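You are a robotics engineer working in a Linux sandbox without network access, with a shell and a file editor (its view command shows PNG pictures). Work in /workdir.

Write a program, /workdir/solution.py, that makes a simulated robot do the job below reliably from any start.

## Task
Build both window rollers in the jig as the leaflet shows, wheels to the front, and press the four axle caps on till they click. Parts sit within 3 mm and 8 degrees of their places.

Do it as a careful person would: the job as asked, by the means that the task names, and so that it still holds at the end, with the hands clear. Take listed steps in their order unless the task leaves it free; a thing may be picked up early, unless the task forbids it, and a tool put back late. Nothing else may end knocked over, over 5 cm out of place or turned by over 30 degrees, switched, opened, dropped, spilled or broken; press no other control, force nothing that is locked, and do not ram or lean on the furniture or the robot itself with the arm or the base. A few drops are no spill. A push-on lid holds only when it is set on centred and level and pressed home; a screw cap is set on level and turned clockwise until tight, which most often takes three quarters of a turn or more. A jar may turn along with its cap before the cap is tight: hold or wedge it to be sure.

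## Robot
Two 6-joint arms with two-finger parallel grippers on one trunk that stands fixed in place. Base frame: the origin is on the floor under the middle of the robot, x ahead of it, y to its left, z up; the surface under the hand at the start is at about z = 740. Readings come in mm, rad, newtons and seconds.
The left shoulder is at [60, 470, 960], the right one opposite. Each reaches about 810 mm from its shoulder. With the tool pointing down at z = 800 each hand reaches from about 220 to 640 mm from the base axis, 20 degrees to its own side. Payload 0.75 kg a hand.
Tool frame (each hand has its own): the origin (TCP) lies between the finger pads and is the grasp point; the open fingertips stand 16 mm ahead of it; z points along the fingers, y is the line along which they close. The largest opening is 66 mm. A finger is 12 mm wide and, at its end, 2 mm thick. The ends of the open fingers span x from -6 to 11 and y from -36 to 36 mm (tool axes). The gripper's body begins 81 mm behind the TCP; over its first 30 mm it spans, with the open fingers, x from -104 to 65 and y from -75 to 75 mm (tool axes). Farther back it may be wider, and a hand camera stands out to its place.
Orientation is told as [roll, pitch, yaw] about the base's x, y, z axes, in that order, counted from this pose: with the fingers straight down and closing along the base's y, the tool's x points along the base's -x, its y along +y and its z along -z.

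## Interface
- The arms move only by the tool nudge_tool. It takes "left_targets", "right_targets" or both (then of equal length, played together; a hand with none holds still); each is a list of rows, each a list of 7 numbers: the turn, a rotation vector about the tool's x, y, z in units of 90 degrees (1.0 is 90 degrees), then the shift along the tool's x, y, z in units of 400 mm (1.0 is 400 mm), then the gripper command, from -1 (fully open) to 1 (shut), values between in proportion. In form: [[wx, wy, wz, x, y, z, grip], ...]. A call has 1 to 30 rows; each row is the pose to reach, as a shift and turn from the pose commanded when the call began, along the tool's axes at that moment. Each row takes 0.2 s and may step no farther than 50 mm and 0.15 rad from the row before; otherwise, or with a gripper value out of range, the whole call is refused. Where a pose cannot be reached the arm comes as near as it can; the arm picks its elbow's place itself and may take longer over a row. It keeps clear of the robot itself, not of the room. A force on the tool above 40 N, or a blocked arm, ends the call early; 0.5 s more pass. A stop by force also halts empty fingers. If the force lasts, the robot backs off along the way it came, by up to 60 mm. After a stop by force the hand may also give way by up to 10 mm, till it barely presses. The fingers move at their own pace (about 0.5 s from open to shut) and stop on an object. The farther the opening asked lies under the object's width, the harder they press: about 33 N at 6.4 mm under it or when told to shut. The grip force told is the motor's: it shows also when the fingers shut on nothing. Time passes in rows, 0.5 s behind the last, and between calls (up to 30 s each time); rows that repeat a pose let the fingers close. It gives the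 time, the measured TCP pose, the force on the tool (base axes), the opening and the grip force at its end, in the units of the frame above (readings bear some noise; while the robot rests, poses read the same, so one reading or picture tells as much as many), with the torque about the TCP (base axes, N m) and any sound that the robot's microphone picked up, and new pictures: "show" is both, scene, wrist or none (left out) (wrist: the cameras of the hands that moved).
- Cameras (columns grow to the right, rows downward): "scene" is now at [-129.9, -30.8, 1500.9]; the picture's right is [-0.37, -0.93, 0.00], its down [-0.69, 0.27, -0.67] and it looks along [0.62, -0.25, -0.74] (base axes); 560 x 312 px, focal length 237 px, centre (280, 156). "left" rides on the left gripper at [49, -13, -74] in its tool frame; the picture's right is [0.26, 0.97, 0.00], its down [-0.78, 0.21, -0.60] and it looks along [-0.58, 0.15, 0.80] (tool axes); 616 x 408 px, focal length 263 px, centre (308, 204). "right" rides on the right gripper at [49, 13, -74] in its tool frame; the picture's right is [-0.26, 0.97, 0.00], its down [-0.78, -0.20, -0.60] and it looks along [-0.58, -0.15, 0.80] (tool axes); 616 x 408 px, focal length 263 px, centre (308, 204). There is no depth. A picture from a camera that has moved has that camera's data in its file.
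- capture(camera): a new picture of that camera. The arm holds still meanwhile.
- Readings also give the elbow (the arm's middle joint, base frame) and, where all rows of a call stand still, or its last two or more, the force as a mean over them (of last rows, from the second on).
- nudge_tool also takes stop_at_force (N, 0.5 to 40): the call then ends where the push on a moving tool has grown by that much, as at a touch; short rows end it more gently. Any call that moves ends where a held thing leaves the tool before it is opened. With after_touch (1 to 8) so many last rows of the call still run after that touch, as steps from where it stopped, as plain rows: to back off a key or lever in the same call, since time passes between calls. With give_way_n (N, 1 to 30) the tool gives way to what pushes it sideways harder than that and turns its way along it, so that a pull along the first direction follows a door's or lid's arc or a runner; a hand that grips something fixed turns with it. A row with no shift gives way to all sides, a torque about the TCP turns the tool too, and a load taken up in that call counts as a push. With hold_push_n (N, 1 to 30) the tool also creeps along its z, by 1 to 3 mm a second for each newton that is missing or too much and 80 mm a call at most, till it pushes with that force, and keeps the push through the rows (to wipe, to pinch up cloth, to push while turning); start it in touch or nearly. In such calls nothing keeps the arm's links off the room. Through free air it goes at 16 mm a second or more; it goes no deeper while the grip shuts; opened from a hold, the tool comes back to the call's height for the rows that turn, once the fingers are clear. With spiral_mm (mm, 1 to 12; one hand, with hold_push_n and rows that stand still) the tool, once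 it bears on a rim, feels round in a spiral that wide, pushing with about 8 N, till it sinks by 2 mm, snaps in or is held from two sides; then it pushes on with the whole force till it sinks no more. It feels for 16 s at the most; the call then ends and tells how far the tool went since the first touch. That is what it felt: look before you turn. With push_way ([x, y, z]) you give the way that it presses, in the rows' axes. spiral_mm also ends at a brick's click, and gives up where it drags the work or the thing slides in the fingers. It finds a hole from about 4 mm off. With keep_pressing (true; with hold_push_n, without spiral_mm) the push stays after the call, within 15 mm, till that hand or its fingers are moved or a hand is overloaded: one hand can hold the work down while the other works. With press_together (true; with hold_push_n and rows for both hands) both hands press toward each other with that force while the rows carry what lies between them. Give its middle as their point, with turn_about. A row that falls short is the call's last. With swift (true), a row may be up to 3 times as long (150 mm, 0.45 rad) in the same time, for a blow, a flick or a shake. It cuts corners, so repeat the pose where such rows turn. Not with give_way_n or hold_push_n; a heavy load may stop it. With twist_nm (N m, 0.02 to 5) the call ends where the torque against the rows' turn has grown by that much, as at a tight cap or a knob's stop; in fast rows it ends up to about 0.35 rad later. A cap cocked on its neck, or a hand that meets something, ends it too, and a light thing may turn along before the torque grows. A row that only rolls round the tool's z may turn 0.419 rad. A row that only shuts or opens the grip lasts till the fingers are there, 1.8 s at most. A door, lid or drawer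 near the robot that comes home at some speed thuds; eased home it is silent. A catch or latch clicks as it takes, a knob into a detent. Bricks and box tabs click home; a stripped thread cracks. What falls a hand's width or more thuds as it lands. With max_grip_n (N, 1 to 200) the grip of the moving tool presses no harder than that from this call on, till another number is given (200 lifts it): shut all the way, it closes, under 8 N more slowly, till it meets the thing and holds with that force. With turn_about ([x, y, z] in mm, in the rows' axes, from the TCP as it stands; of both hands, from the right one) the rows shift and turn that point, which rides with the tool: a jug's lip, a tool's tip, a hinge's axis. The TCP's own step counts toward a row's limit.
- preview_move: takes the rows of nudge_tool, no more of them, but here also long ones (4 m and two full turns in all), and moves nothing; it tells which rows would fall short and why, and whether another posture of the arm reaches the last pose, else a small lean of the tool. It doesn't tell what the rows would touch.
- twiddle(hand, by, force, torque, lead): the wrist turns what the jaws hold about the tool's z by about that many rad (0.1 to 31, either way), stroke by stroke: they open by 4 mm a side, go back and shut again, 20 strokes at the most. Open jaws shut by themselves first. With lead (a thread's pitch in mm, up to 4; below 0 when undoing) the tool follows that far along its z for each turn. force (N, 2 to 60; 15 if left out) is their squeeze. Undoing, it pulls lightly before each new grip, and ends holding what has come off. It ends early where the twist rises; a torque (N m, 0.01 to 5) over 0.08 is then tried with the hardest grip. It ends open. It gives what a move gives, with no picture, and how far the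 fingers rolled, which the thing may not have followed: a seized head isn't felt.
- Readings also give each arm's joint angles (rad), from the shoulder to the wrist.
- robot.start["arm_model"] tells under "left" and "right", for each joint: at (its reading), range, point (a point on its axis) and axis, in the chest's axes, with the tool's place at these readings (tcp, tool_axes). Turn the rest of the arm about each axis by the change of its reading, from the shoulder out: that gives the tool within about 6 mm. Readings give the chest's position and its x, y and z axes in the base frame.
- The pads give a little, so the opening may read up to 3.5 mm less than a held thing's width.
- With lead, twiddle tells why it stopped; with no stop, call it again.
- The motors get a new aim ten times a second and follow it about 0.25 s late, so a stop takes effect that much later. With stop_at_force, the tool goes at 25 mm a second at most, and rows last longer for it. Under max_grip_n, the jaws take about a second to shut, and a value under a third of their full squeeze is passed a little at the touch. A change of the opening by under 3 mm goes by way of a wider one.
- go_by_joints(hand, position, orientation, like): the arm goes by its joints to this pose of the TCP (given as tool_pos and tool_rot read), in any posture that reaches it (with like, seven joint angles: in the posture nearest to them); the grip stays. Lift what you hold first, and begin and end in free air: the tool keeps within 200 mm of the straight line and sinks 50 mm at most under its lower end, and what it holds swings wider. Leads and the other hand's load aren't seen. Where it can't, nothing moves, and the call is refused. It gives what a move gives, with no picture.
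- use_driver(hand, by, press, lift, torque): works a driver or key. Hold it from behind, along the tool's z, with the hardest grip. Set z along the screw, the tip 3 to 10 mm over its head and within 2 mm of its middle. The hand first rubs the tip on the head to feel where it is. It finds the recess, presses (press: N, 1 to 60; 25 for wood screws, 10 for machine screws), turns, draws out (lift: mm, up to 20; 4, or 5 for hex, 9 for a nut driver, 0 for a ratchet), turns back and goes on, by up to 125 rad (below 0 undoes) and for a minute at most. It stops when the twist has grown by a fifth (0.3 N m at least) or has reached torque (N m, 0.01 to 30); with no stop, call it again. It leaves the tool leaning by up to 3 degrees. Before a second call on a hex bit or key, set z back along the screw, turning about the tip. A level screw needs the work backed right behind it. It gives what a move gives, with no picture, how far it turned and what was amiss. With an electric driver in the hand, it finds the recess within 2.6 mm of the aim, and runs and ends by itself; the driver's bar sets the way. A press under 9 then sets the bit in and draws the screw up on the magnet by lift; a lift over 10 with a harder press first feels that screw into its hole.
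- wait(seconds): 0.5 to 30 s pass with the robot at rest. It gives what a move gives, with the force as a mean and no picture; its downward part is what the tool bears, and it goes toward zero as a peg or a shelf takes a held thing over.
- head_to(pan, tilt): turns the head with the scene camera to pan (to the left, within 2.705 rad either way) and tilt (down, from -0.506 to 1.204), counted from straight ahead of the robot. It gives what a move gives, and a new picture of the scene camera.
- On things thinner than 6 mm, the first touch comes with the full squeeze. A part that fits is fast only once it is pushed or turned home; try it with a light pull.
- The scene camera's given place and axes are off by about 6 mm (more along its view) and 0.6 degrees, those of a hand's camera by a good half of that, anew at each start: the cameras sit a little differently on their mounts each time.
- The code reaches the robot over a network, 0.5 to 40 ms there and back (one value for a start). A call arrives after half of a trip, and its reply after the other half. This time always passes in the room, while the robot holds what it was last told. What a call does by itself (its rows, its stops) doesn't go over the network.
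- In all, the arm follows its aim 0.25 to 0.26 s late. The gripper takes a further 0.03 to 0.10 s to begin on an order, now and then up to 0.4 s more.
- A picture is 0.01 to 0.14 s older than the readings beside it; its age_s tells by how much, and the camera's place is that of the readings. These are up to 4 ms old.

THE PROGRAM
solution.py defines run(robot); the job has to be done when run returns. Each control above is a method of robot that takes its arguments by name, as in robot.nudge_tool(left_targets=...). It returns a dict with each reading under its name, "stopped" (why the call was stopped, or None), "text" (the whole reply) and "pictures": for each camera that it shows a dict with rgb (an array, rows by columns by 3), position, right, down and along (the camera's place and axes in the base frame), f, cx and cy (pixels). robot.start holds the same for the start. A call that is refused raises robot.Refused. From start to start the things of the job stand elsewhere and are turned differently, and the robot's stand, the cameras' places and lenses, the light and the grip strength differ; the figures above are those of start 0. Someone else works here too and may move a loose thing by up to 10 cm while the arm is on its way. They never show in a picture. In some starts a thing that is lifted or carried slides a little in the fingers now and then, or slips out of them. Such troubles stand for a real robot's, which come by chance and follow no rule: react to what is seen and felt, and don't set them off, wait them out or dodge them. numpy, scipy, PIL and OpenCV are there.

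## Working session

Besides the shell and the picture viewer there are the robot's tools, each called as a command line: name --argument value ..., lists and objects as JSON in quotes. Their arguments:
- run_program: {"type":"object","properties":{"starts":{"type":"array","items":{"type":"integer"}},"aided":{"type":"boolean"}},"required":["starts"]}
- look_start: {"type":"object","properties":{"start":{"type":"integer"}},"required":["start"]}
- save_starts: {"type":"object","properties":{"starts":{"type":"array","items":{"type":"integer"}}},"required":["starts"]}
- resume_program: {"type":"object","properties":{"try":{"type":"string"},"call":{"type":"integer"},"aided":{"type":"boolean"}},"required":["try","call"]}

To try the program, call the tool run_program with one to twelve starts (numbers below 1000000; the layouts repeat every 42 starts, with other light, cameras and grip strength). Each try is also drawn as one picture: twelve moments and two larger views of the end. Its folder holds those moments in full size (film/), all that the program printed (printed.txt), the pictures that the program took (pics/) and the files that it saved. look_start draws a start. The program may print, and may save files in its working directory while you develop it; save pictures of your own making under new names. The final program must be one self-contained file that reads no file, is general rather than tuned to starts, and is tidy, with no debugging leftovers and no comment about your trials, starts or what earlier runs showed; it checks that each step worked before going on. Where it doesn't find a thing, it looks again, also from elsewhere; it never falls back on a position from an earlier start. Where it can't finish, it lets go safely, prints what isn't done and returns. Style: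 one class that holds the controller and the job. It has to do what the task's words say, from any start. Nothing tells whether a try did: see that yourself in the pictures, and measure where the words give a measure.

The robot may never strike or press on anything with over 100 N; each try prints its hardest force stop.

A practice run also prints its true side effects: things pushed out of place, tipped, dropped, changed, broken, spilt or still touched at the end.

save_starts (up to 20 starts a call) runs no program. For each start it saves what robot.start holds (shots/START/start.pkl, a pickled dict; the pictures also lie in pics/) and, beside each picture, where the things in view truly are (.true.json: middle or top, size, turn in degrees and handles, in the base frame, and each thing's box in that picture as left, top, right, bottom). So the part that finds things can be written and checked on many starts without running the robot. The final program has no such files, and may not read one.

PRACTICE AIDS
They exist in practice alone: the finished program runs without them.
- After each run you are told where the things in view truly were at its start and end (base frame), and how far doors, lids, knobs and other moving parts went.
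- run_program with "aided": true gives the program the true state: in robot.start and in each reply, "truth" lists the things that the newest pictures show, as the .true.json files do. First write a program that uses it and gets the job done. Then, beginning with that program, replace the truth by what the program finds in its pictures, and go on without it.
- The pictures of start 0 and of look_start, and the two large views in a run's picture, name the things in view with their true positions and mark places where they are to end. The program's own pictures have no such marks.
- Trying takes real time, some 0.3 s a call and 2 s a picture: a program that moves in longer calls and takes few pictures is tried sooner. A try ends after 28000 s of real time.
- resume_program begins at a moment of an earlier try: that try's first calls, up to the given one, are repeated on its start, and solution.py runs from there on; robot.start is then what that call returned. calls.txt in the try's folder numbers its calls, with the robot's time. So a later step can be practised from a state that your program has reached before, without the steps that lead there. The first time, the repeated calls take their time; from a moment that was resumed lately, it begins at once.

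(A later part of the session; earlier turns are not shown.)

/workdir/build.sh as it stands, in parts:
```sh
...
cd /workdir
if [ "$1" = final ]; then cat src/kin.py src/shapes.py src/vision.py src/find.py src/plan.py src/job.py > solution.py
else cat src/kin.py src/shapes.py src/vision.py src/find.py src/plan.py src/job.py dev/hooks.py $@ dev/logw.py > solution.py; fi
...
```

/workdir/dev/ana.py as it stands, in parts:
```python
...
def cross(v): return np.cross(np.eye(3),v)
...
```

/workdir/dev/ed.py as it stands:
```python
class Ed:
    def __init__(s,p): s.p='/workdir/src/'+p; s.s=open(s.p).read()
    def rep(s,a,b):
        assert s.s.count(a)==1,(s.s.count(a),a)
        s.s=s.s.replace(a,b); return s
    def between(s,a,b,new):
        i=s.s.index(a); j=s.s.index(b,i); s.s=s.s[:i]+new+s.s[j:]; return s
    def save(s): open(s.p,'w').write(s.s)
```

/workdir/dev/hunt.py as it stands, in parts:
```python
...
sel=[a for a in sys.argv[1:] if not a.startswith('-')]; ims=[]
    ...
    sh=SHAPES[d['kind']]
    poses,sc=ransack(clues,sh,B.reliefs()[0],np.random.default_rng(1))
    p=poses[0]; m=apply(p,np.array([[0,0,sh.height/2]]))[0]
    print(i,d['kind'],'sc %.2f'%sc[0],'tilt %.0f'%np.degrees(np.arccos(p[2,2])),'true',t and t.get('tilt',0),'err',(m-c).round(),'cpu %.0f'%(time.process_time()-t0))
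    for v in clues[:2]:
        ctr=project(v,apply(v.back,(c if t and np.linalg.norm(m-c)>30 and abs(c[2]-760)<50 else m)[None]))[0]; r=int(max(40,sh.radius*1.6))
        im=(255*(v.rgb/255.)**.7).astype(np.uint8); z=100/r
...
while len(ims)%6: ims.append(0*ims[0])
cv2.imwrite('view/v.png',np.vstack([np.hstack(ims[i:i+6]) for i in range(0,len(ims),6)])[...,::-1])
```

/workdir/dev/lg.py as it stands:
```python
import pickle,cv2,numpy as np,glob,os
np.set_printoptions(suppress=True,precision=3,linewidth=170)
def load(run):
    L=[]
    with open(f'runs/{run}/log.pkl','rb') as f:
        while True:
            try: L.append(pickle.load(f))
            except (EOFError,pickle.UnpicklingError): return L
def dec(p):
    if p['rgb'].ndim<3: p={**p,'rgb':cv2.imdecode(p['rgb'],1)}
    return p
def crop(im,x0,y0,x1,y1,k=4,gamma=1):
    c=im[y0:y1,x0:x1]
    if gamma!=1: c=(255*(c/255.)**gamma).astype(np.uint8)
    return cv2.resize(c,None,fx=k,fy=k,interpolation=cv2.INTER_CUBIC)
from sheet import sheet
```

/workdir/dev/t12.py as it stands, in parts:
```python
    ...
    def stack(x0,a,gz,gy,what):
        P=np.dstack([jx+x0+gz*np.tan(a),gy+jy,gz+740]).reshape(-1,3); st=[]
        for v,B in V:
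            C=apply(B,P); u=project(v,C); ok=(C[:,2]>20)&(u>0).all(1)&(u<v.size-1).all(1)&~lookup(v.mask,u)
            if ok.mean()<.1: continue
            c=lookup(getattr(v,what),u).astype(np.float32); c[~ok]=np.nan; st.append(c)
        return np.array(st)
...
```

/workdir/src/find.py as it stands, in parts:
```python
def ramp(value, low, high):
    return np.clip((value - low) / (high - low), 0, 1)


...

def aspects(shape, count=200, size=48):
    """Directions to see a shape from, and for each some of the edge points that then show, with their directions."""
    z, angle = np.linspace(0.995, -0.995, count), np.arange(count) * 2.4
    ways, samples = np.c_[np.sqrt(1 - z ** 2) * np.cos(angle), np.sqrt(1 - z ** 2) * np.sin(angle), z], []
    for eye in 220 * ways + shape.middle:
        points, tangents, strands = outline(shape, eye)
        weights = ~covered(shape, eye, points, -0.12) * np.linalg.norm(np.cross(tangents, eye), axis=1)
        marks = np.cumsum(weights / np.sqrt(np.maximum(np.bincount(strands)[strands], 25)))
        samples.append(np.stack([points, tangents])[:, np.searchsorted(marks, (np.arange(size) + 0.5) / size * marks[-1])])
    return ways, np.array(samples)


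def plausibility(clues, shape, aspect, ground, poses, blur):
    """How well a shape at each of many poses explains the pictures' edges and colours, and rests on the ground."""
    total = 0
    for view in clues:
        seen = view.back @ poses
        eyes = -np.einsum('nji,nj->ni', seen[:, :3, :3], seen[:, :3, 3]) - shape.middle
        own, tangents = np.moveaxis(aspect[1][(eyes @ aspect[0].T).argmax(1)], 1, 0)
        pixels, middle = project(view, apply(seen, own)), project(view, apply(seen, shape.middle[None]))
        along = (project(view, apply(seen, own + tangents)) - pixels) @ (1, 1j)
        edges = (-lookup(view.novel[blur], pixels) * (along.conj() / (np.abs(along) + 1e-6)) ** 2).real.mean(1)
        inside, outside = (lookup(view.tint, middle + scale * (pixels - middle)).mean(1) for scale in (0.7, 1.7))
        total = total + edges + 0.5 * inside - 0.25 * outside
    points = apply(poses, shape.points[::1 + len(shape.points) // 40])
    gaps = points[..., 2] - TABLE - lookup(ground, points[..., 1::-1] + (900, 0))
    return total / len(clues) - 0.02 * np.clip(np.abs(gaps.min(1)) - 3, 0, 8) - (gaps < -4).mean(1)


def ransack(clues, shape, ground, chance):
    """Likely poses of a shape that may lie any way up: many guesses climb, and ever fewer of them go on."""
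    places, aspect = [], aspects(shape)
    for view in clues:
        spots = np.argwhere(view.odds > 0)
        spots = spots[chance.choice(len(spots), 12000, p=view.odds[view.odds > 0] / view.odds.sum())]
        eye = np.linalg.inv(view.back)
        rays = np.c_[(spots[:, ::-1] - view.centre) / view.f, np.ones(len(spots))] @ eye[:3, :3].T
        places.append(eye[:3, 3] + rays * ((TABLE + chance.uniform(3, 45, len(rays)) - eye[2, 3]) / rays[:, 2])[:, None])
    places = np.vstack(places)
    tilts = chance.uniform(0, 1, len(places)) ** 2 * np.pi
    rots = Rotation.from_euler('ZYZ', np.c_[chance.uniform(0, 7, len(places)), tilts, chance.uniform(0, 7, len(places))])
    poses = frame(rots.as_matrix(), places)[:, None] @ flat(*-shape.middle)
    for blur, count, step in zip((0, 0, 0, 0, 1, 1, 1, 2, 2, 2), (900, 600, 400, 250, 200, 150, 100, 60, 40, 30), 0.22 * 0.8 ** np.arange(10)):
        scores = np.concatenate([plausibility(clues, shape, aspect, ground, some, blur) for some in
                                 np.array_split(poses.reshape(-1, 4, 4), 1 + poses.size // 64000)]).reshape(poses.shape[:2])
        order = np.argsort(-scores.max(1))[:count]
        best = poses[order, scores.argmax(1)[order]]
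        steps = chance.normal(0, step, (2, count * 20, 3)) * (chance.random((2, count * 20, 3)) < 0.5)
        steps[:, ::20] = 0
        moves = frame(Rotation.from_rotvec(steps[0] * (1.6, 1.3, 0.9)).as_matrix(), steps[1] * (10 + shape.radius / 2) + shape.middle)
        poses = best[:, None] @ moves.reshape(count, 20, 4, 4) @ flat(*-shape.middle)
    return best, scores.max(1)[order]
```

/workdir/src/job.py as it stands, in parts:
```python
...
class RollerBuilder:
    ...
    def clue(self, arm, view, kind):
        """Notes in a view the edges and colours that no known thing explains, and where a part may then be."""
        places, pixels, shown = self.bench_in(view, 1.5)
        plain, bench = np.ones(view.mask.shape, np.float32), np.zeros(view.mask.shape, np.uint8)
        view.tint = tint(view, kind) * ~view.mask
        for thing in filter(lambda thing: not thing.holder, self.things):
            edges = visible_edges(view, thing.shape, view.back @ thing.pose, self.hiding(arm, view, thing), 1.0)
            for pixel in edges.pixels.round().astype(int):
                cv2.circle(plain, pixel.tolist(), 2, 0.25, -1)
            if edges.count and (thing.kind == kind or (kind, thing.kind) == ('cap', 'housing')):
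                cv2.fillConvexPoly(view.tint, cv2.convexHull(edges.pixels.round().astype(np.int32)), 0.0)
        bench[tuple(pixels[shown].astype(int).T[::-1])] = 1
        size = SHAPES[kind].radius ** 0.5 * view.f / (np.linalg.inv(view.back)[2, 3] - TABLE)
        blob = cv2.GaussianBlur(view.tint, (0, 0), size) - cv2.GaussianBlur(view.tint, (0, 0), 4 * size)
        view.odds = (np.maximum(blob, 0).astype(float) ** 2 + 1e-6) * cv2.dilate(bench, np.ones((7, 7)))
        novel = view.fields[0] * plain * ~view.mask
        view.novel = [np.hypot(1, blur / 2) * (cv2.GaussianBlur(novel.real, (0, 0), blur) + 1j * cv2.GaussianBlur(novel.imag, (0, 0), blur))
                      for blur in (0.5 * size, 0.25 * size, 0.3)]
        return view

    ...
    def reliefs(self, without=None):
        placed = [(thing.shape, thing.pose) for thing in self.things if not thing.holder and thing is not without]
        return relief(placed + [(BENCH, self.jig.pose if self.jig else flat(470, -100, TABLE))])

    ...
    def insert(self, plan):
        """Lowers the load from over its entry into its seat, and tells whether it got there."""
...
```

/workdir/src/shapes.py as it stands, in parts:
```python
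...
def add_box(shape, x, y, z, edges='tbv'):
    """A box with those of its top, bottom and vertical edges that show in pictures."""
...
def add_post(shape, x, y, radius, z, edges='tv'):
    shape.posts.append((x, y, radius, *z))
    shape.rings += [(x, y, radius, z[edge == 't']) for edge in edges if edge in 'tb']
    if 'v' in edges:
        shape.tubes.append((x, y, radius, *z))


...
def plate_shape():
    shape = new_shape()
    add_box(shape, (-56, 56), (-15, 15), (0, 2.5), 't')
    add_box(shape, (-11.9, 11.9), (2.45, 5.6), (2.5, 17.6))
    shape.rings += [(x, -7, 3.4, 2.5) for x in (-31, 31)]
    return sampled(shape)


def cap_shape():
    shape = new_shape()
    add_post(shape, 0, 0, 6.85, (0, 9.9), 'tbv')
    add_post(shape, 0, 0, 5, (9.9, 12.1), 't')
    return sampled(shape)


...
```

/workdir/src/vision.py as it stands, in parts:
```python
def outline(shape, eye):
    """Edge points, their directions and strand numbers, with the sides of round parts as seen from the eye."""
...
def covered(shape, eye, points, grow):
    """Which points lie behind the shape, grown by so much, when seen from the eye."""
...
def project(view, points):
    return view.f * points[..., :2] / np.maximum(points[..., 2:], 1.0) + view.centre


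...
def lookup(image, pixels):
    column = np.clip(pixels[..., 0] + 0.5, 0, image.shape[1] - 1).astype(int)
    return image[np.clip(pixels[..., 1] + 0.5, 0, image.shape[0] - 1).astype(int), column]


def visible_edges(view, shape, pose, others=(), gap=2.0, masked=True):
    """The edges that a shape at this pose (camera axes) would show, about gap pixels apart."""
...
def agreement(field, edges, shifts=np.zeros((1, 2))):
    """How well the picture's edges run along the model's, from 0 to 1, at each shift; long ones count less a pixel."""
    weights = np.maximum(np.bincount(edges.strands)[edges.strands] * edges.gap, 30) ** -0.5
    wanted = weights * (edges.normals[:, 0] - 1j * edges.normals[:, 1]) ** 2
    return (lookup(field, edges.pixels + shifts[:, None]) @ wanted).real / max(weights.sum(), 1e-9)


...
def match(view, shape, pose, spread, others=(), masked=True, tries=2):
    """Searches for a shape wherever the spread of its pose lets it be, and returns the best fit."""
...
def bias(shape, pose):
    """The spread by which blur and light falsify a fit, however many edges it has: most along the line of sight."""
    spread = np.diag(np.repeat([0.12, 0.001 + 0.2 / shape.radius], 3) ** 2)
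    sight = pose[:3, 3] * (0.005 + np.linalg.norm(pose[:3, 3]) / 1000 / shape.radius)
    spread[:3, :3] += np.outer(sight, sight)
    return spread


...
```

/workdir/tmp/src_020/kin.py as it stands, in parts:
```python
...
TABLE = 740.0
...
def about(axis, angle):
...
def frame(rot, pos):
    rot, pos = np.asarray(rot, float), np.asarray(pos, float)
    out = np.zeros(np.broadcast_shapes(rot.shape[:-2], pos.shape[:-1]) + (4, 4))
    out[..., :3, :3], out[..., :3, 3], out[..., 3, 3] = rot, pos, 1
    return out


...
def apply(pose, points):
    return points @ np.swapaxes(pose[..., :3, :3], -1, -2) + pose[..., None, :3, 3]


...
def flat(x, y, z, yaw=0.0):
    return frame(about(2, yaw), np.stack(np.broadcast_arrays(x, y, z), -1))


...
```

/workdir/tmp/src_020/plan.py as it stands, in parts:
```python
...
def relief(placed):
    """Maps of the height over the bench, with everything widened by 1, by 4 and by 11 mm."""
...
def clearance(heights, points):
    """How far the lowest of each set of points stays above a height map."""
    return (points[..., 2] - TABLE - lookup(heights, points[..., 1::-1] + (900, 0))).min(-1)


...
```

View /workdir/view/v.png

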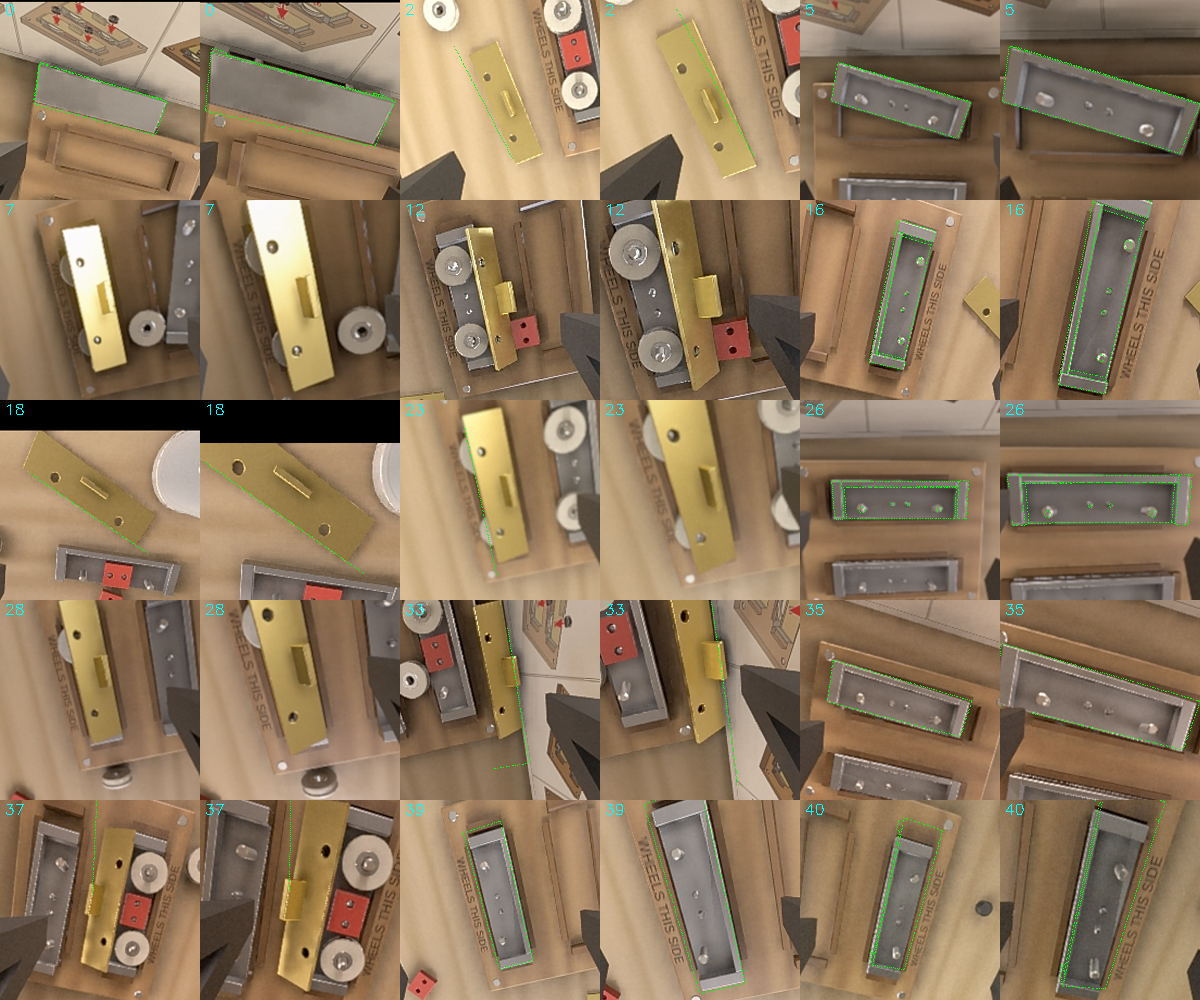

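```bash
cd /workdir && python3 - <<'E'
import sys; sys.path.insert(0,'dev')
from ed import Ed
e=Ed('shapes.py')
e.rep("""    shape.rings += [(x, -7, 3.4, 2.5) for x in (-31, 31)]
""","""    add_box(shape, (-55.6, 55.6), (-14.6, 14.6), (0, 1), 'b')  # This and the lower rings show only from below.
    shape.rings += [(x, -7, 3.4, z) for x in (-31, 31) for z in (0, 2.5)]
""")
e.rep("""    add_post(shape, 0, 0, 5, (9.9, 12.1), 't')
""","""    add_post(shape, 0, 0, 5, (9.9, 12.1), 't')
    shape.rings.append((0, 0, 3.2, 0))
""").save()
e=Ed('find.py')
e.between('def aspects','def ransack','''def aspects(shape, count=200, size=48):
    """Directions to see a shape from, and for each a sample of the edges that then show, and how many do."""
    z, angle = np.linspace(0.995, -0.995, count), np.arange(count) * 2.4
    ways, samples, totals = np.c_[np.sqrt(1 - z ** 2) * np.cos(angle), np.sqrt(1 - z ** 2) * np.sin(angle), z], [], []
    for eye in 220 * ways + shape.middle:
        points, tangents, strands = outline(shape, eye)
        weights = ~covered(shape, eye, points, -0.12) * np.linalg.norm(np.cross(tangents, eye), axis=1)
        marks = np.cumsum(weights / np.sqrt(np.maximum(np.bincount(strands)[strands], 25)))
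        samples.append(np.stack([points, tangents])[:, np.searchsorted(marks, (np.arange(size) + 0.5) / size * marks[-1])])
        totals.append(marks[-1])
    return SimpleNamespace(ways=ways, samples=np.array(samples), weights=(np.array(totals) / max(totals)) ** 0.5)


def plausibility(clues, shape, aspect, ground, poses, blur):
    """How well a shape at each of many poses explains the pictures' edges and colours, and rests on the ground."""
    total = 0
    for view in clues:
        seen = view.back @ poses
        way = ((-np.einsum('nji,nj->ni', seen[:, :3, :3], seen[:, :3, 3]) - shape.middle) @ aspect.ways.T).argmax(1)
        own, tangents = np.moveaxis(aspect.samples[way], 1, 0)
        pixels, middle = project(view, apply(seen, own)), project(view, apply(seen, shape.middle[None]))
        along = (project(view, apply(seen, own + tangents)) - pixels) @ (1, 1j)
        edges = (-lookup(view.novel[blur], pixels) * (along.conj() / (np.abs(along) + 1e-6)) ** 2).real.mean(1)
        inside, outside = (lookup(view.tint, middle + scale * (pixels - middle)).mean(1) for scale in (0.7, 1.7))
        total = total + aspect.weights[way] * (edges + 0.3 * inside) - 0.15 * outside
    points = apply(poses, shape.points[::1 + len(shape.points) // 40])
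    gaps = points[..., 2] - TABLE - lookup(ground, points[..., 1::-1] + (900, 0))
    return total / len(clues) - 0.015 * np.clip(np.abs(gaps.min(1)) - 3, 0, 8) - 0.5 * (gaps < -4).mean(1)


''').save()
E
sed -i 's/B.things=\[x for x in B.things if x.seat.*/&\n    B.things=[x for x in B.things if x.kind!=d["kind"] or np.linalg.norm(x.pose[:2,3]-c[:2])>8]/' dev/hunt.py
timeout 550 python3 dev/hunt.py plate housing
```

```text
0 housing sc 0.69 tilt 7 true 156 err [-1.  9. 19.] cpu 6
2 plate sc 0.98 tilt 3 true 0 err [ 1. -1.  0.] cpu 5
5 housing sc 0.95 tilt 7 true 7 err [ 1.  1. -2.] cpu 6
7 plate sc 0.65 tilt 56 true 26 err [-191.   52.  -20.] cpu 5
12 plate sc 0.61 tilt 57 true 49 err [-212.   33.   -7.] cpu 5
16 housing sc 0.75 tilt 8 true 4 err [0. 1. 1.] cpu 5
18 plate sc 0.99 tilt 4 true 0 err [4. 0. 2.] cpu 5
23 plate sc 0.57 tilt 170 true 26 err [ -3.   3. -11.] cpu 5
26 housing sc 0.74 tilt 5 true 4 err [ 0. -1.  4.] cpu 7
28 plate sc 0.66 tilt 134 true 31 err [ -71. -271.  -32.] cpu 7
33 plate sc 0.82 tilt 38 true 39 err [-1.  2.  6.] cpu 7
35 housing sc 0.84 tilt 4 true 5 err [ 1.  1. -0.] cpu 7
37 plate sc 0.64 tilt 41 true 39 err [1. 1. 6.] cpu 7
39 housing sc 0.72 tilt 16 true 4 err [-0. -1.  2.] cpu 5
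40 housing sc 0.68 tilt 14 true 0 err [0. 0. 4.] cpu 5
```

```bash
cd /workdir && python3 - <<'E'
import sys; sys.path.insert(0,'dev')
from ed import Ed
e=Ed('find.py')
e.s=e.s[:e.s.index('def ransack')]+'''def guesses(view, shape, chance, count=12000):
    """Poses of a shape at spots where the view's colours suggest it, at any yaw and height, most of them near upright."""
    spots = chance.choice(view.odds.size, count, p=view.odds.ravel() / view.odds.sum())
    eye, pixels = np.linalg.inv(view.back), np.transpose(np.unravel_index(spots, view.odds.shape)[::-1])
    rays = np.c_[(pixels - view.centre) / view.f, np.ones(count)] @ eye[:3, :3].T
    places = eye[:3, 3] + rays * ((TABLE + chance.uniform(3, 45, count) - eye[2, 3]) / rays[:, 2])[:, None]
    angles = chance.random((count, 3)) ** (1, 2, 1) * (2 * np.pi, np.pi, 2 * np.pi)
    return frame(Rotation.from_euler('ZYZ', angles).as_matrix(), places) @ flat(*-shape.middle)


def ransack(clues, shape, ground, chance, brood=24):
    """Likely poses of a shape that may lie any way up: many guesses climb, and ever fewer, unlike ones go on."""
    poses, aspect = np.concatenate([guesses(view, shape, chance) for view in clues])[:, None], aspects(shape)
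    sizes = np.r_[np.full(3, 2.5 + shape.radius / 8), 0.35, 0.08 + 2 / shape.radius, 0.08 + 2 / shape.radius]
    for turn_number, count in enumerate(np.geomspace(700, 12, 15).astype(int)):
        scores = np.concatenate([plausibility(clues, shape, aspect, ground, some, turn_number // 5) for some in
                                 np.array_split(poses.reshape(-1, 4, 4), 1 + poses.size // 64000)]).reshape(poses.shape[:2])
        order = np.argsort(-scores.max(1))
        best = poses[order, scores.argmax(1)[order]]
        cells = np.c_[best[:, :3, 3] / 14, 1.5 * best[:, :3, 2], best[:, :3, 0] * len(shape.boxes[:1])].round()
        best = best[np.sort(np.unique(cells, axis=0, return_index=True)[1])[:count]]
        steps = chance.normal(0, sizes * 0.88 ** turn_number, (len(best), brood, 6)) * (chance.random((len(best), brood, 6)) < 0.5)
        steps[:, 0] = 0
        turns = Rotation.from_rotvec(steps[..., 3:].reshape(-1, 3)).as_matrix().reshape(-1, brood, 3, 3)
        poses = best[:, None] @ frame(turns, steps[..., :3] + shape.middle) @ flat(*-shape.middle)
    return best


def settle(clues, shape, pose, others):
    """Draws a rough pose onto the edges of all views; gives that pose and how well it explains them."""
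    spread = np.diag(np.repeat([2.5, 0.12], 3) ** 2)
    for view in 2 * clues:
        axes, hiding = np.kron(np.eye(2), view.back[:3, :3]), [(other.shape, view.back @ other.pose) for other in others]
        fit = match(view, shape, view.back @ pose, axes @ spread @ axes.T, hiding, tries=1)
        if fit and fit.score > 0.3:
            pose, spread = np.linalg.inv(view.back) @ fit.pose, axes.T @ (fit.spread + 4 * bias(shape, fit.pose)) @ axes
    return pose
'''
e.save()
s=open('dev/hunt.py').read()
s=s.replace("""    poses,sc=ransack(clues,sh,B.reliefs()[0],np.random.default_rng(1))
""","""    ground=B.reliefs()[0]; poses=ransack(clues,sh,ground,np.random.default_rng(1)); A=aspects(sh); sc0=plausibility(clues,sh,A,ground,poses,2)
    near=lambda p:[x for x in B.things if np.linalg.norm(x.pose[:3,3]-p[:3,3])<x.shape.radius+sh.radius+20]
    poses=np.array([settle(clues,sh,p,near(p)) for p in poses]); sc=plausibility(clues,sh,A,ground,poses,2); o=np.argsort(-sc); poses,sc=poses[o],sc[o]
    fine=[agreement(v.fields[1],visible_edges(v,sh,v.back@poses[0],[(x.shape,v.back@x.pose) for x in near(poses[0])]))[0] for v in clues]
""").replace("'sc %.2f'%sc[0]","'sc %.2f/%.2f'%(sc0[0],sc[0]),np.round(fine,2)").replace("(c if t and np.linalg.norm(m-c)>30 and abs(c[2]-760)<50 else m)","m")
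open('dev/hunt.py','w').write(s)
E
(timeout 550 python3 dev/hunt.py housing > tmp/h1.txt &  sleep 25; timeout 550 python3 dev/hunt.py plate; wait; cat tmp/h1.txt)
```

```text
2 plate sc 0.96/0.96 [0.7  0.73 0.73] tilt 1 true 0 err [ 0. -1. -2.] cpu 13
7 plate sc 0.65/0.62 [0.36 0.5  0.45] tilt 135 true 26 err [-197.   14.  -39.] cpu 13
12 plate sc 0.60/0.62 [0.76 0.77 0.74] tilt 50 true 49 err [1. 0. 0.] cpu 20
18 plate sc 0.96/0.92 [0.67 0.65 0.74] tilt 1 true 0 err [ 4.  2. -2.] cpu 16
23 plate sc 0.60/0.49 [0.73 0.69 0.69] tilt 163 true 26 err [ -6.   2. -12.] cpu 13
28 plate sc 0.67/0.46 [0.88 0.87 0.78] tilt 152 true 31 err [ -7.   1. -12.] cpu 10
33 plate sc 0.83/0.82 [0.74 0.78 0.78] tilt 36 true 39 err [1. 1. 2.] cpu 12
37 plate sc 0.69/0.67 [0.66 0.75 0.57] tilt 39 true 39 err [1. 1. 0.] cpu 11
0 housing sc 0.69/0.53 [0.35 0.3  0.33] tilt 23 true 156 err [-7. -2. 26.] cpu 17
5 housing sc 0.90/0.83 [0.73 0.75 0.72] tilt 6 true 7 err [-1.  1.  1.] cpu 17
16 housing sc 0.74/0.69 [0.75 0.75 0.82] tilt 2 true 4 err [-0.  1.  1.] cpu 15
26 housing sc 0.74/0.63 [0.75 0.72 0.74] tilt 5 true 4 err [-0.  1.  3.] cpu 18
35 housing sc 0.79/0.70 [0.72 0.71 0.76] tilt 7 true 5 err [-1.  0.  2.] cpu 21
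39 housing sc 0.70/0.62 [0.77 0.74 0.83] tilt 3 true 4 err [0. 0. 1.] cpu 17
40 housing sc 0.64/0.57 [0.69 0.74 0.81] tilt 0 true 0 err [-0.  0.  1.] cpu 17
```

```bash
cd /workdir && python3 - <<'E'
import sys; sys.path.insert(0,'dev')
from ed import Ed
e=Ed('find.py')
e.between("    points = apply(poses, shape.points[::1","def guesses","""    return total / len(clues) - unrest(shape, ground, poses)


def unrest(shape, ground, poses):
    \"\"\"A cost for hovering over the ground's upper bound or sinking into its lower one.\"\"\"
    points = apply(poses, shape.points[::1 + len(shape.points) // 60])
    over, under = (clearance(heights, points) for heights in ground)
    return 0.02 * (np.clip(over - 2, 0, 12) + np.clip(-under - 2, 0, 12))


""")
e.s=e.s[:e.s.index('def settle')]+'''def settle(clues, shape, pose, others):
    """Draws a rough pose onto the edges of all views; gives that pose and how well it explains them."""
    spread, marks = np.diag(np.repeat([2.5, 0.12], 3) ** 2), []
    for view in 2 * clues:
        axes, hiding = np.kron(np.eye(2), view.back[:3, :3]), [(other.shape, view.back @ other.pose) for other in others]
        fit = match(view, shape, view.back @ pose, axes @ spread @ axes.T, hiding, tries=1)
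        marks.append(fit.score if fit else 0.25)
        if marks[-1] > 0.3:
            pose, spread = np.linalg.inv(view.back) @ fit.pose, axes.T @ (fit.spread + 4 * bias(shape, fit.pose)) @ axes
    return pose, np.mean(marks[len(clues):])


def unearth(clues, shape, things, chance):
    """The best pose of a shape that lies any way up among known things, and how well its edges then agree."""
    heights = relief([(thing.shape, thing.pose) for thing in things])[0]
    ground, aspect = (heights, cv2.erode(heights, np.ones((9, 9)))), aspects(shape)
    poses = ransack(clues, shape, aspect, ground, chance)
    flips = frame([about(axis, np.pi) for axis in range(3)], 2 * np.outer((1, 1, 0), shape.middle))
    found = []
    for pose in [*poses, *(poses[:2, None] @ flips).reshape(-1, 4, 4)]:
        near = [thing for thing in things if np.linalg.norm((thing.pose - pose)[:3, 3]) < thing.shape.radius + shape.radius]
        pose, fine = settle(clues, shape, pose, near)
        found.append((plausibility(clues, shape, aspect, ground, pose[None], 2)[0] + 0.6 * fine, fine, pose))
    return max(found, key=lambda item: item[0])
'''
e.rep("def ransack(clues, shape, ground, chance, brood=24)","def ransack(clues, shape, aspect, ground, chance, brood=24)")
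e.rep("poses, aspect = np.concatenate([guesses(view, shape, chance) for view in clues])[:, None], aspects(shape)","poses = np.concatenate([guesses(view, shape, chance) for view in clues])[:, None]")
e.rep("np.geomspace(700, 12, 15)","np.geomspace(700, 8, 15)")
e.save()
s=open('dev/hunt.py').read()
i=s.index("    ground=B"); j=s.index("    p=poses[0]")
s=s[:i]+"    sc,fine,p=unearth(clues,sh,B.things,np.random.default_rng(1)); poses=[p]\n"+s[j:]
s=s.replace("'sc %.2f/%.2f'%(sc0[0],sc[0]),np.round(fine,2)","'sc %.2f fine %.2f'%(sc,fine)").replace("view/v.png'","view/v%s.png'%sel[0][:1]")
open('dev/hunt.py','w').write(s)
E
(timeout 570 python3 dev/hunt.py housing spacer wheel > tmp/h1.txt & timeout 570 python3 dev/hunt.py plate cap; wait; cat tmp/h1.txt)
```

```text
2 plate sc 1.38 fine 0.73 tilt 1 true 0 err [ 0. -1. -2.] cpu 15
3 cap sc 1.11 fine 0.59 tilt 4 true 89 err [-1.  0.  4.] cpu 8
4 cap sc 1.68 fine 0.85 tilt 5 true 180 err [-1. -0.  1.] cpu 9
7 plate sc 0.89 fine 0.51 tilt 134 true 26 err [-197.   16.  -39.] cpu 18
8 cap sc 0.80 fine 0.25 tilt 90 true 0 err [ 70. -14. -22.] cpu 9
12 plate sc 0.86 fine 0.47 tilt 134 true 49 err [-216.   17.  -25.] cpu 18
13 cap sc 1.15 fine 0.61 tilt 4 true 0 err [-1.  0.  3.] cpu 10
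14 cap sc 0.63 fine 0.32 tilt 100 true 0 err [-208.  -25.  -39.] cpu 7
15 cap sc 1.15 fine 0.61 tilt 16 true 180 err [-1.  2.  4.] cpu 7
18 plate sc 1.35 fine 0.73 tilt 2 true 0 err [ 4.  2. -2.] cpu 15
19 cap sc 1.33 fine 0.70 tilt 71 true 180 err [ 6. -2. -1.] cpu 9
20 cap sc 1.43 fine 0.81 tilt 177 true 20 err [212. -30. -24.] cpu 8
23 plate sc 0.86 fine 0.68 tilt 64 true 26 err [ 96.  44. -12.] cpu 11
24 cap sc 0.81 fine 0.47 tilt 16 true 175 err [-2.  1.  0.] cpu 8
25 cap sc 0.97 fine 0.58 tilt 167 true 90 err [-25.  28. -10.] cpu 9
28 plate sc 0.87 fine 0.58 tilt 135 true 31 err [ -75. -294.  -54.] cpu 11
29 cap sc 0.91 fine 0.57 tilt 92 true 0 err [68. 18. -9.] cpu 8
33 plate sc 1.28 fine 0.78 tilt 36 true 39 err [1. 1. 2.] cpu 16
34 cap sc 1.12 fine 0.57 tilt 117 true 90 err [-1.  3. -2.] cpu 8
37 plate sc 1.07 fine 0.68 tilt 40 true 39 err [1. 1. 0.] cpu 10
38 cap sc 0.96 fine 0.41 tilt 90 true 0 err [ 68. -10. -21.] cpu 8
0 housing sc 0.87 fine 0.70 tilt 173 true 156 err [-6.  1. -1.] cpu 18
1 spacer sc 1.62 fine 0.84 tilt 8 true 0 err [-0. -1.  2.] cpu 8
5 housing sc 1.26 fine 0.73 tilt 6 true 7 err [-1.  1.  1.] cpu 23
6 wheel sc 0.91 fine 0.66 tilt 133 true 122 err [-198. -106.  -17.] cpu 11
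9 wheel sc 0.78 fine 0.25 tilt 102 true 90 err [246. 898. 747.] cpu 9
10 wheel sc 1.59 fine 0.90 tilt 4 true 0 err [ 0. -1. -2.] cpu 9
11 spacer sc 1.40 fine 0.82 tilt 5 true 0 err [-1. -1.  1.] cpu 9
16 housing sc 1.16 fine 0.78 tilt 2 true 4 err [-1.  1.  1.] cpu 17
17 spacer sc 1.35 fine 0.83 tilt 11 true 180 err [ 9. -2. -8.] cpu 7
21 spacer sc 1.53 fine 0.81 tilt 3 true 180 err [-0.  1. -1.] cpu 7
22 spacer sc 1.24 fine 0.77 tilt 75 true 90 err [2. 1. 3.] cpu 9
26 housing sc 1.12 fine 0.82 tilt 2 true 4 err [-0. -1.  2.] cpu 15
27 wheel sc 0.96 fine 0.65 tilt 68 true 78 err [ 1. -0. -3.] cpu 8
30 wheel sc 1.39 fine 0.85 tilt 11 true 9 err [ 0.  1. -0.] cpu 9
31 spacer sc 1.30 fine 0.84 tilt 167 true 0 err [-1.  1.  1.] cpu 8
32 spacer sc 1.34 fine 0.85 tilt 177 true 94 err [84.  2. -6.] cpu 8
35 housing sc 1.14 fine 0.75 tilt 7 true 5 err [-1.  0.  2.] cpu 20
36 wheel sc 1.66 fine 0.95 tilt 6 true 0 err [ 0. -1.  1.] cpu 8
39 housing sc 1.09 fine 0.79 tilt 3 true 4 err [0. 0. 1.] cpu 16
40 housing sc 1.10 fine 0.76 tilt 1 true 0 err [-0.  0.  1.] cpu 14
```

```bash
cd /workdir && cat >> dev/hunt.py <<'E'
if '-t' in sys.argv:
    rows=[]
    for v in clues[:2]:
        im=(255*(v.rgb/255.)**.7).astype(np.uint8); e=visible_edges(v,sh,v.back@p,gap=1); u=e.pixels.round().astype(int); im[u[:,1],u[:,0]]=(0,255,0)
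        g=np.stack([v.tint*255,np.abs(v.novel[2])*255,np.sqrt(v.odds/v.odds.max())*255],-1).clip(0,255).astype(np.uint8)
        rows.append(np.hstack([im,g]))
    cv2.imwrite('view/v.png',np.vstack(rows)[...,::-1])
E
python3 dev/hunt.py 7 -t
```

```text
7 plate sc 0.89 fine 0.51 tilt 134 true 26 err [-197.   16.  -39.] cpu 16
```

View /workdir/view/v.png

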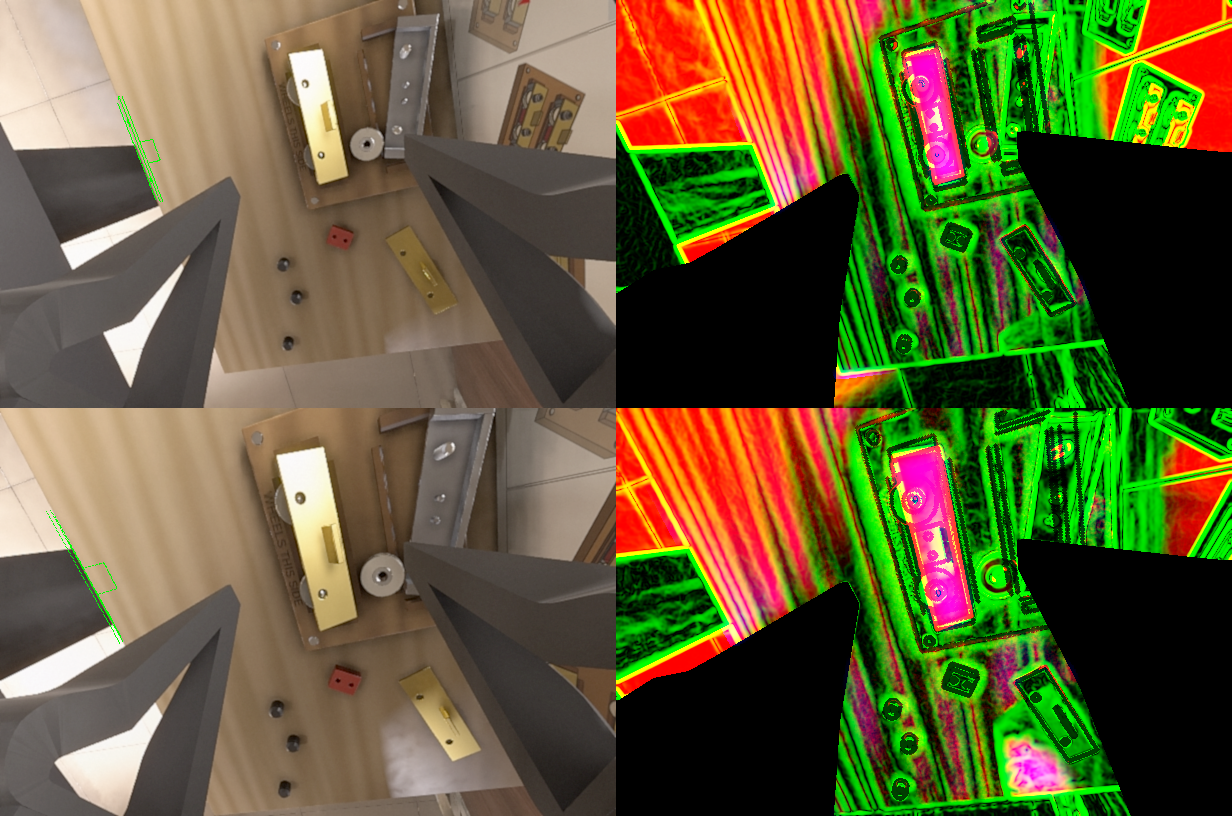

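```bash
cd /workdir && python3 - <<'E'
import sys; sys.path.insert(0,'dev')
from ed import Ed
e=Ed('find.py')
e.between('def aspects','def plausibility','''def aspects(shape, count=200, size=48):
    """Directions to see a shape from, and for each a sample of the edges that then show, and how much they tell."""
    z, angle = np.linspace(0.995, -0.995, count), np.arange(count) * 2.4
    ways, samples, sizes = np.c_[np.sqrt(1 - z ** 2) * np.cos(angle), np.sqrt(1 - z ** 2) * np.sin(angle), z], [], []
    for way in ways:
        points, tangents, strands = outline(shape, 220 * way + shape.middle)
        weights = ~covered(shape, 220 * way + shape.middle, points, -0.12) * np.linalg.norm(np.cross(tangents, way), axis=1)
        marks = np.cumsum(weights / np.sqrt(np.maximum(np.bincount(strands)[strands], 25)))
        samples.append(np.stack([points, tangents])[:, np.searchsorted(marks, (np.arange(size) + 0.5) / size * marks[-1])])
        sizes.append((marks[-1], np.linalg.svd(np.cross(points - shape.middle, way), compute_uv=False)[:2].prod()))
    sizes = np.array(sizes) / np.max(sizes, 0)
    return SimpleNamespace(ways=ways, samples=np.array(samples), weights=sizes[:, 0] ** 0.5 * ramp(sizes[:, 1], 0, 0.75))


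''').save()
e=Ed('job.py')
e.rep("novel = view.fields[0] * plain * ~view.mask","novel = view.fields[1] * np.maximum(plain, cv2.dilate(view.tint, np.ones((5, 5)))) * ~view.mask")
e.rep("np.hypot(1, blur / 2) *","np.hypot(1, blur / 1.5) *").rep("0.25 * size, 0.3)","0.25 * size, 0.8)")
e.save()
E
sed -i 's/^    print(i,d/    ok=np.linalg.norm(m-c)<9 and min(abs(a-t.get("tilt",0)) for a in [np.degrees(np.arccos(p[2,2]))]+[np.degrees(np.arccos(-p[2,2]))]*(d["kind"] in ("wheel","spacer")))<16\n    if ok: print(i,"ok %.2f %.2f"%(sc,fine),end="; ")\n    else: print("\\n",i,d/' dev/hunt.py
(timeout 570 python3 dev/hunt.py housing spacer wheel > tmp/h1.txt & timeout 570 python3 dev/hunt.py plate cap; wait; cat tmp/h1.txt) | grep -v '^$'
```

```text
2 ok 1.33 0.72; 
 3 cap sc 1.24 fine 0.83 tilt 1 true 89 err [-153.   77.  -19.] cpu 10
 4 cap sc 1.67 fine 0.86 tilt 6 true 180 err [-0.  0.  1.] cpu 9
7 ok 1.62 0.87; 
 8 cap sc 0.75 fine 0.42 tilt 63 true 0 err [-71. 311. -30.] cpu 9
12 ok 1.18 0.78; 13 ok 1.18 0.59; 
 14 cap sc 0.74 fine 0.42 tilt 95 true 0 err [-207.  -24.  -38.] cpu 9
 15 cap sc 1.29 fine 0.64 tilt 13 true 180 err [-2.  2.  0.] cpu 9
18 ok 1.22 0.68; 
 19 cap sc 1.28 fine 0.78 tilt 176 true 180 err [11. -3. -6.] cpu 10
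 20 cap sc 1.43 fine 0.83 tilt 178 true 20 err [212. -30. -24.] cpu 8
23 ok 1.33 0.78; 24 ok 0.97 0.58; 
 25 cap sc 1.09 fine 0.63 tilt 170 true 90 err [-25.  27.  -9.] cpu 11
28 ok 1.46 0.83; 
 29 cap sc 0.89 fine 0.68 tilt 4 true 0 err [ -96. -217.  -37.] cpu 9
33 ok 1.40 0.76; 
 34 cap sc 1.13 fine 0.57 tilt 113 true 90 err [-1.  3. -2.] cpu 9
 37 plate sc 1.19 fine 0.79 tilt 142 true 39 err [ -9.   1. -11.] cpu 15
 38 cap sc 1.36 fine 0.88 tilt 18 true 0 err [-46. -20. -34.] cpu 9
 0 housing sc 1.06 fine 0.79 tilt 175 true 156 err [-3.  1. -3.] cpu 17
1 ok 1.61 0.83; 5 ok 1.38 0.74; 6 ok 0.97 0.75; 
 9 wheel sc 0.67 fine 0.95 tilt 100 true 90 err [166. 837. 736.] cpu 10
10 ok 1.60 0.90; 11 ok 1.58 0.86; 16 ok 1.37 0.78; 
 17 spacer sc 1.37 fine 0.82 tilt 10 true 180 err [ 9. -2. -8.] cpu 8
21 ok 1.56 0.81; 
 22 spacer sc 0.90 fine 0.40 tilt 56 true 90 err [ 3.  3. -3.] cpu 10
26 ok 1.45 0.82; 27 ok 0.91 0.68; 30 ok 1.53 0.86; 31 ok 1.59 0.86; 
 32 spacer sc 1.51 fine 0.82 tilt 178 true 94 err [82.  1. -4.] cpu 9
35 ok 1.38 0.76; 36 ok 1.67 0.95; 39 ok 1.42 0.79; 40 ok 1.40 0.76; 
```

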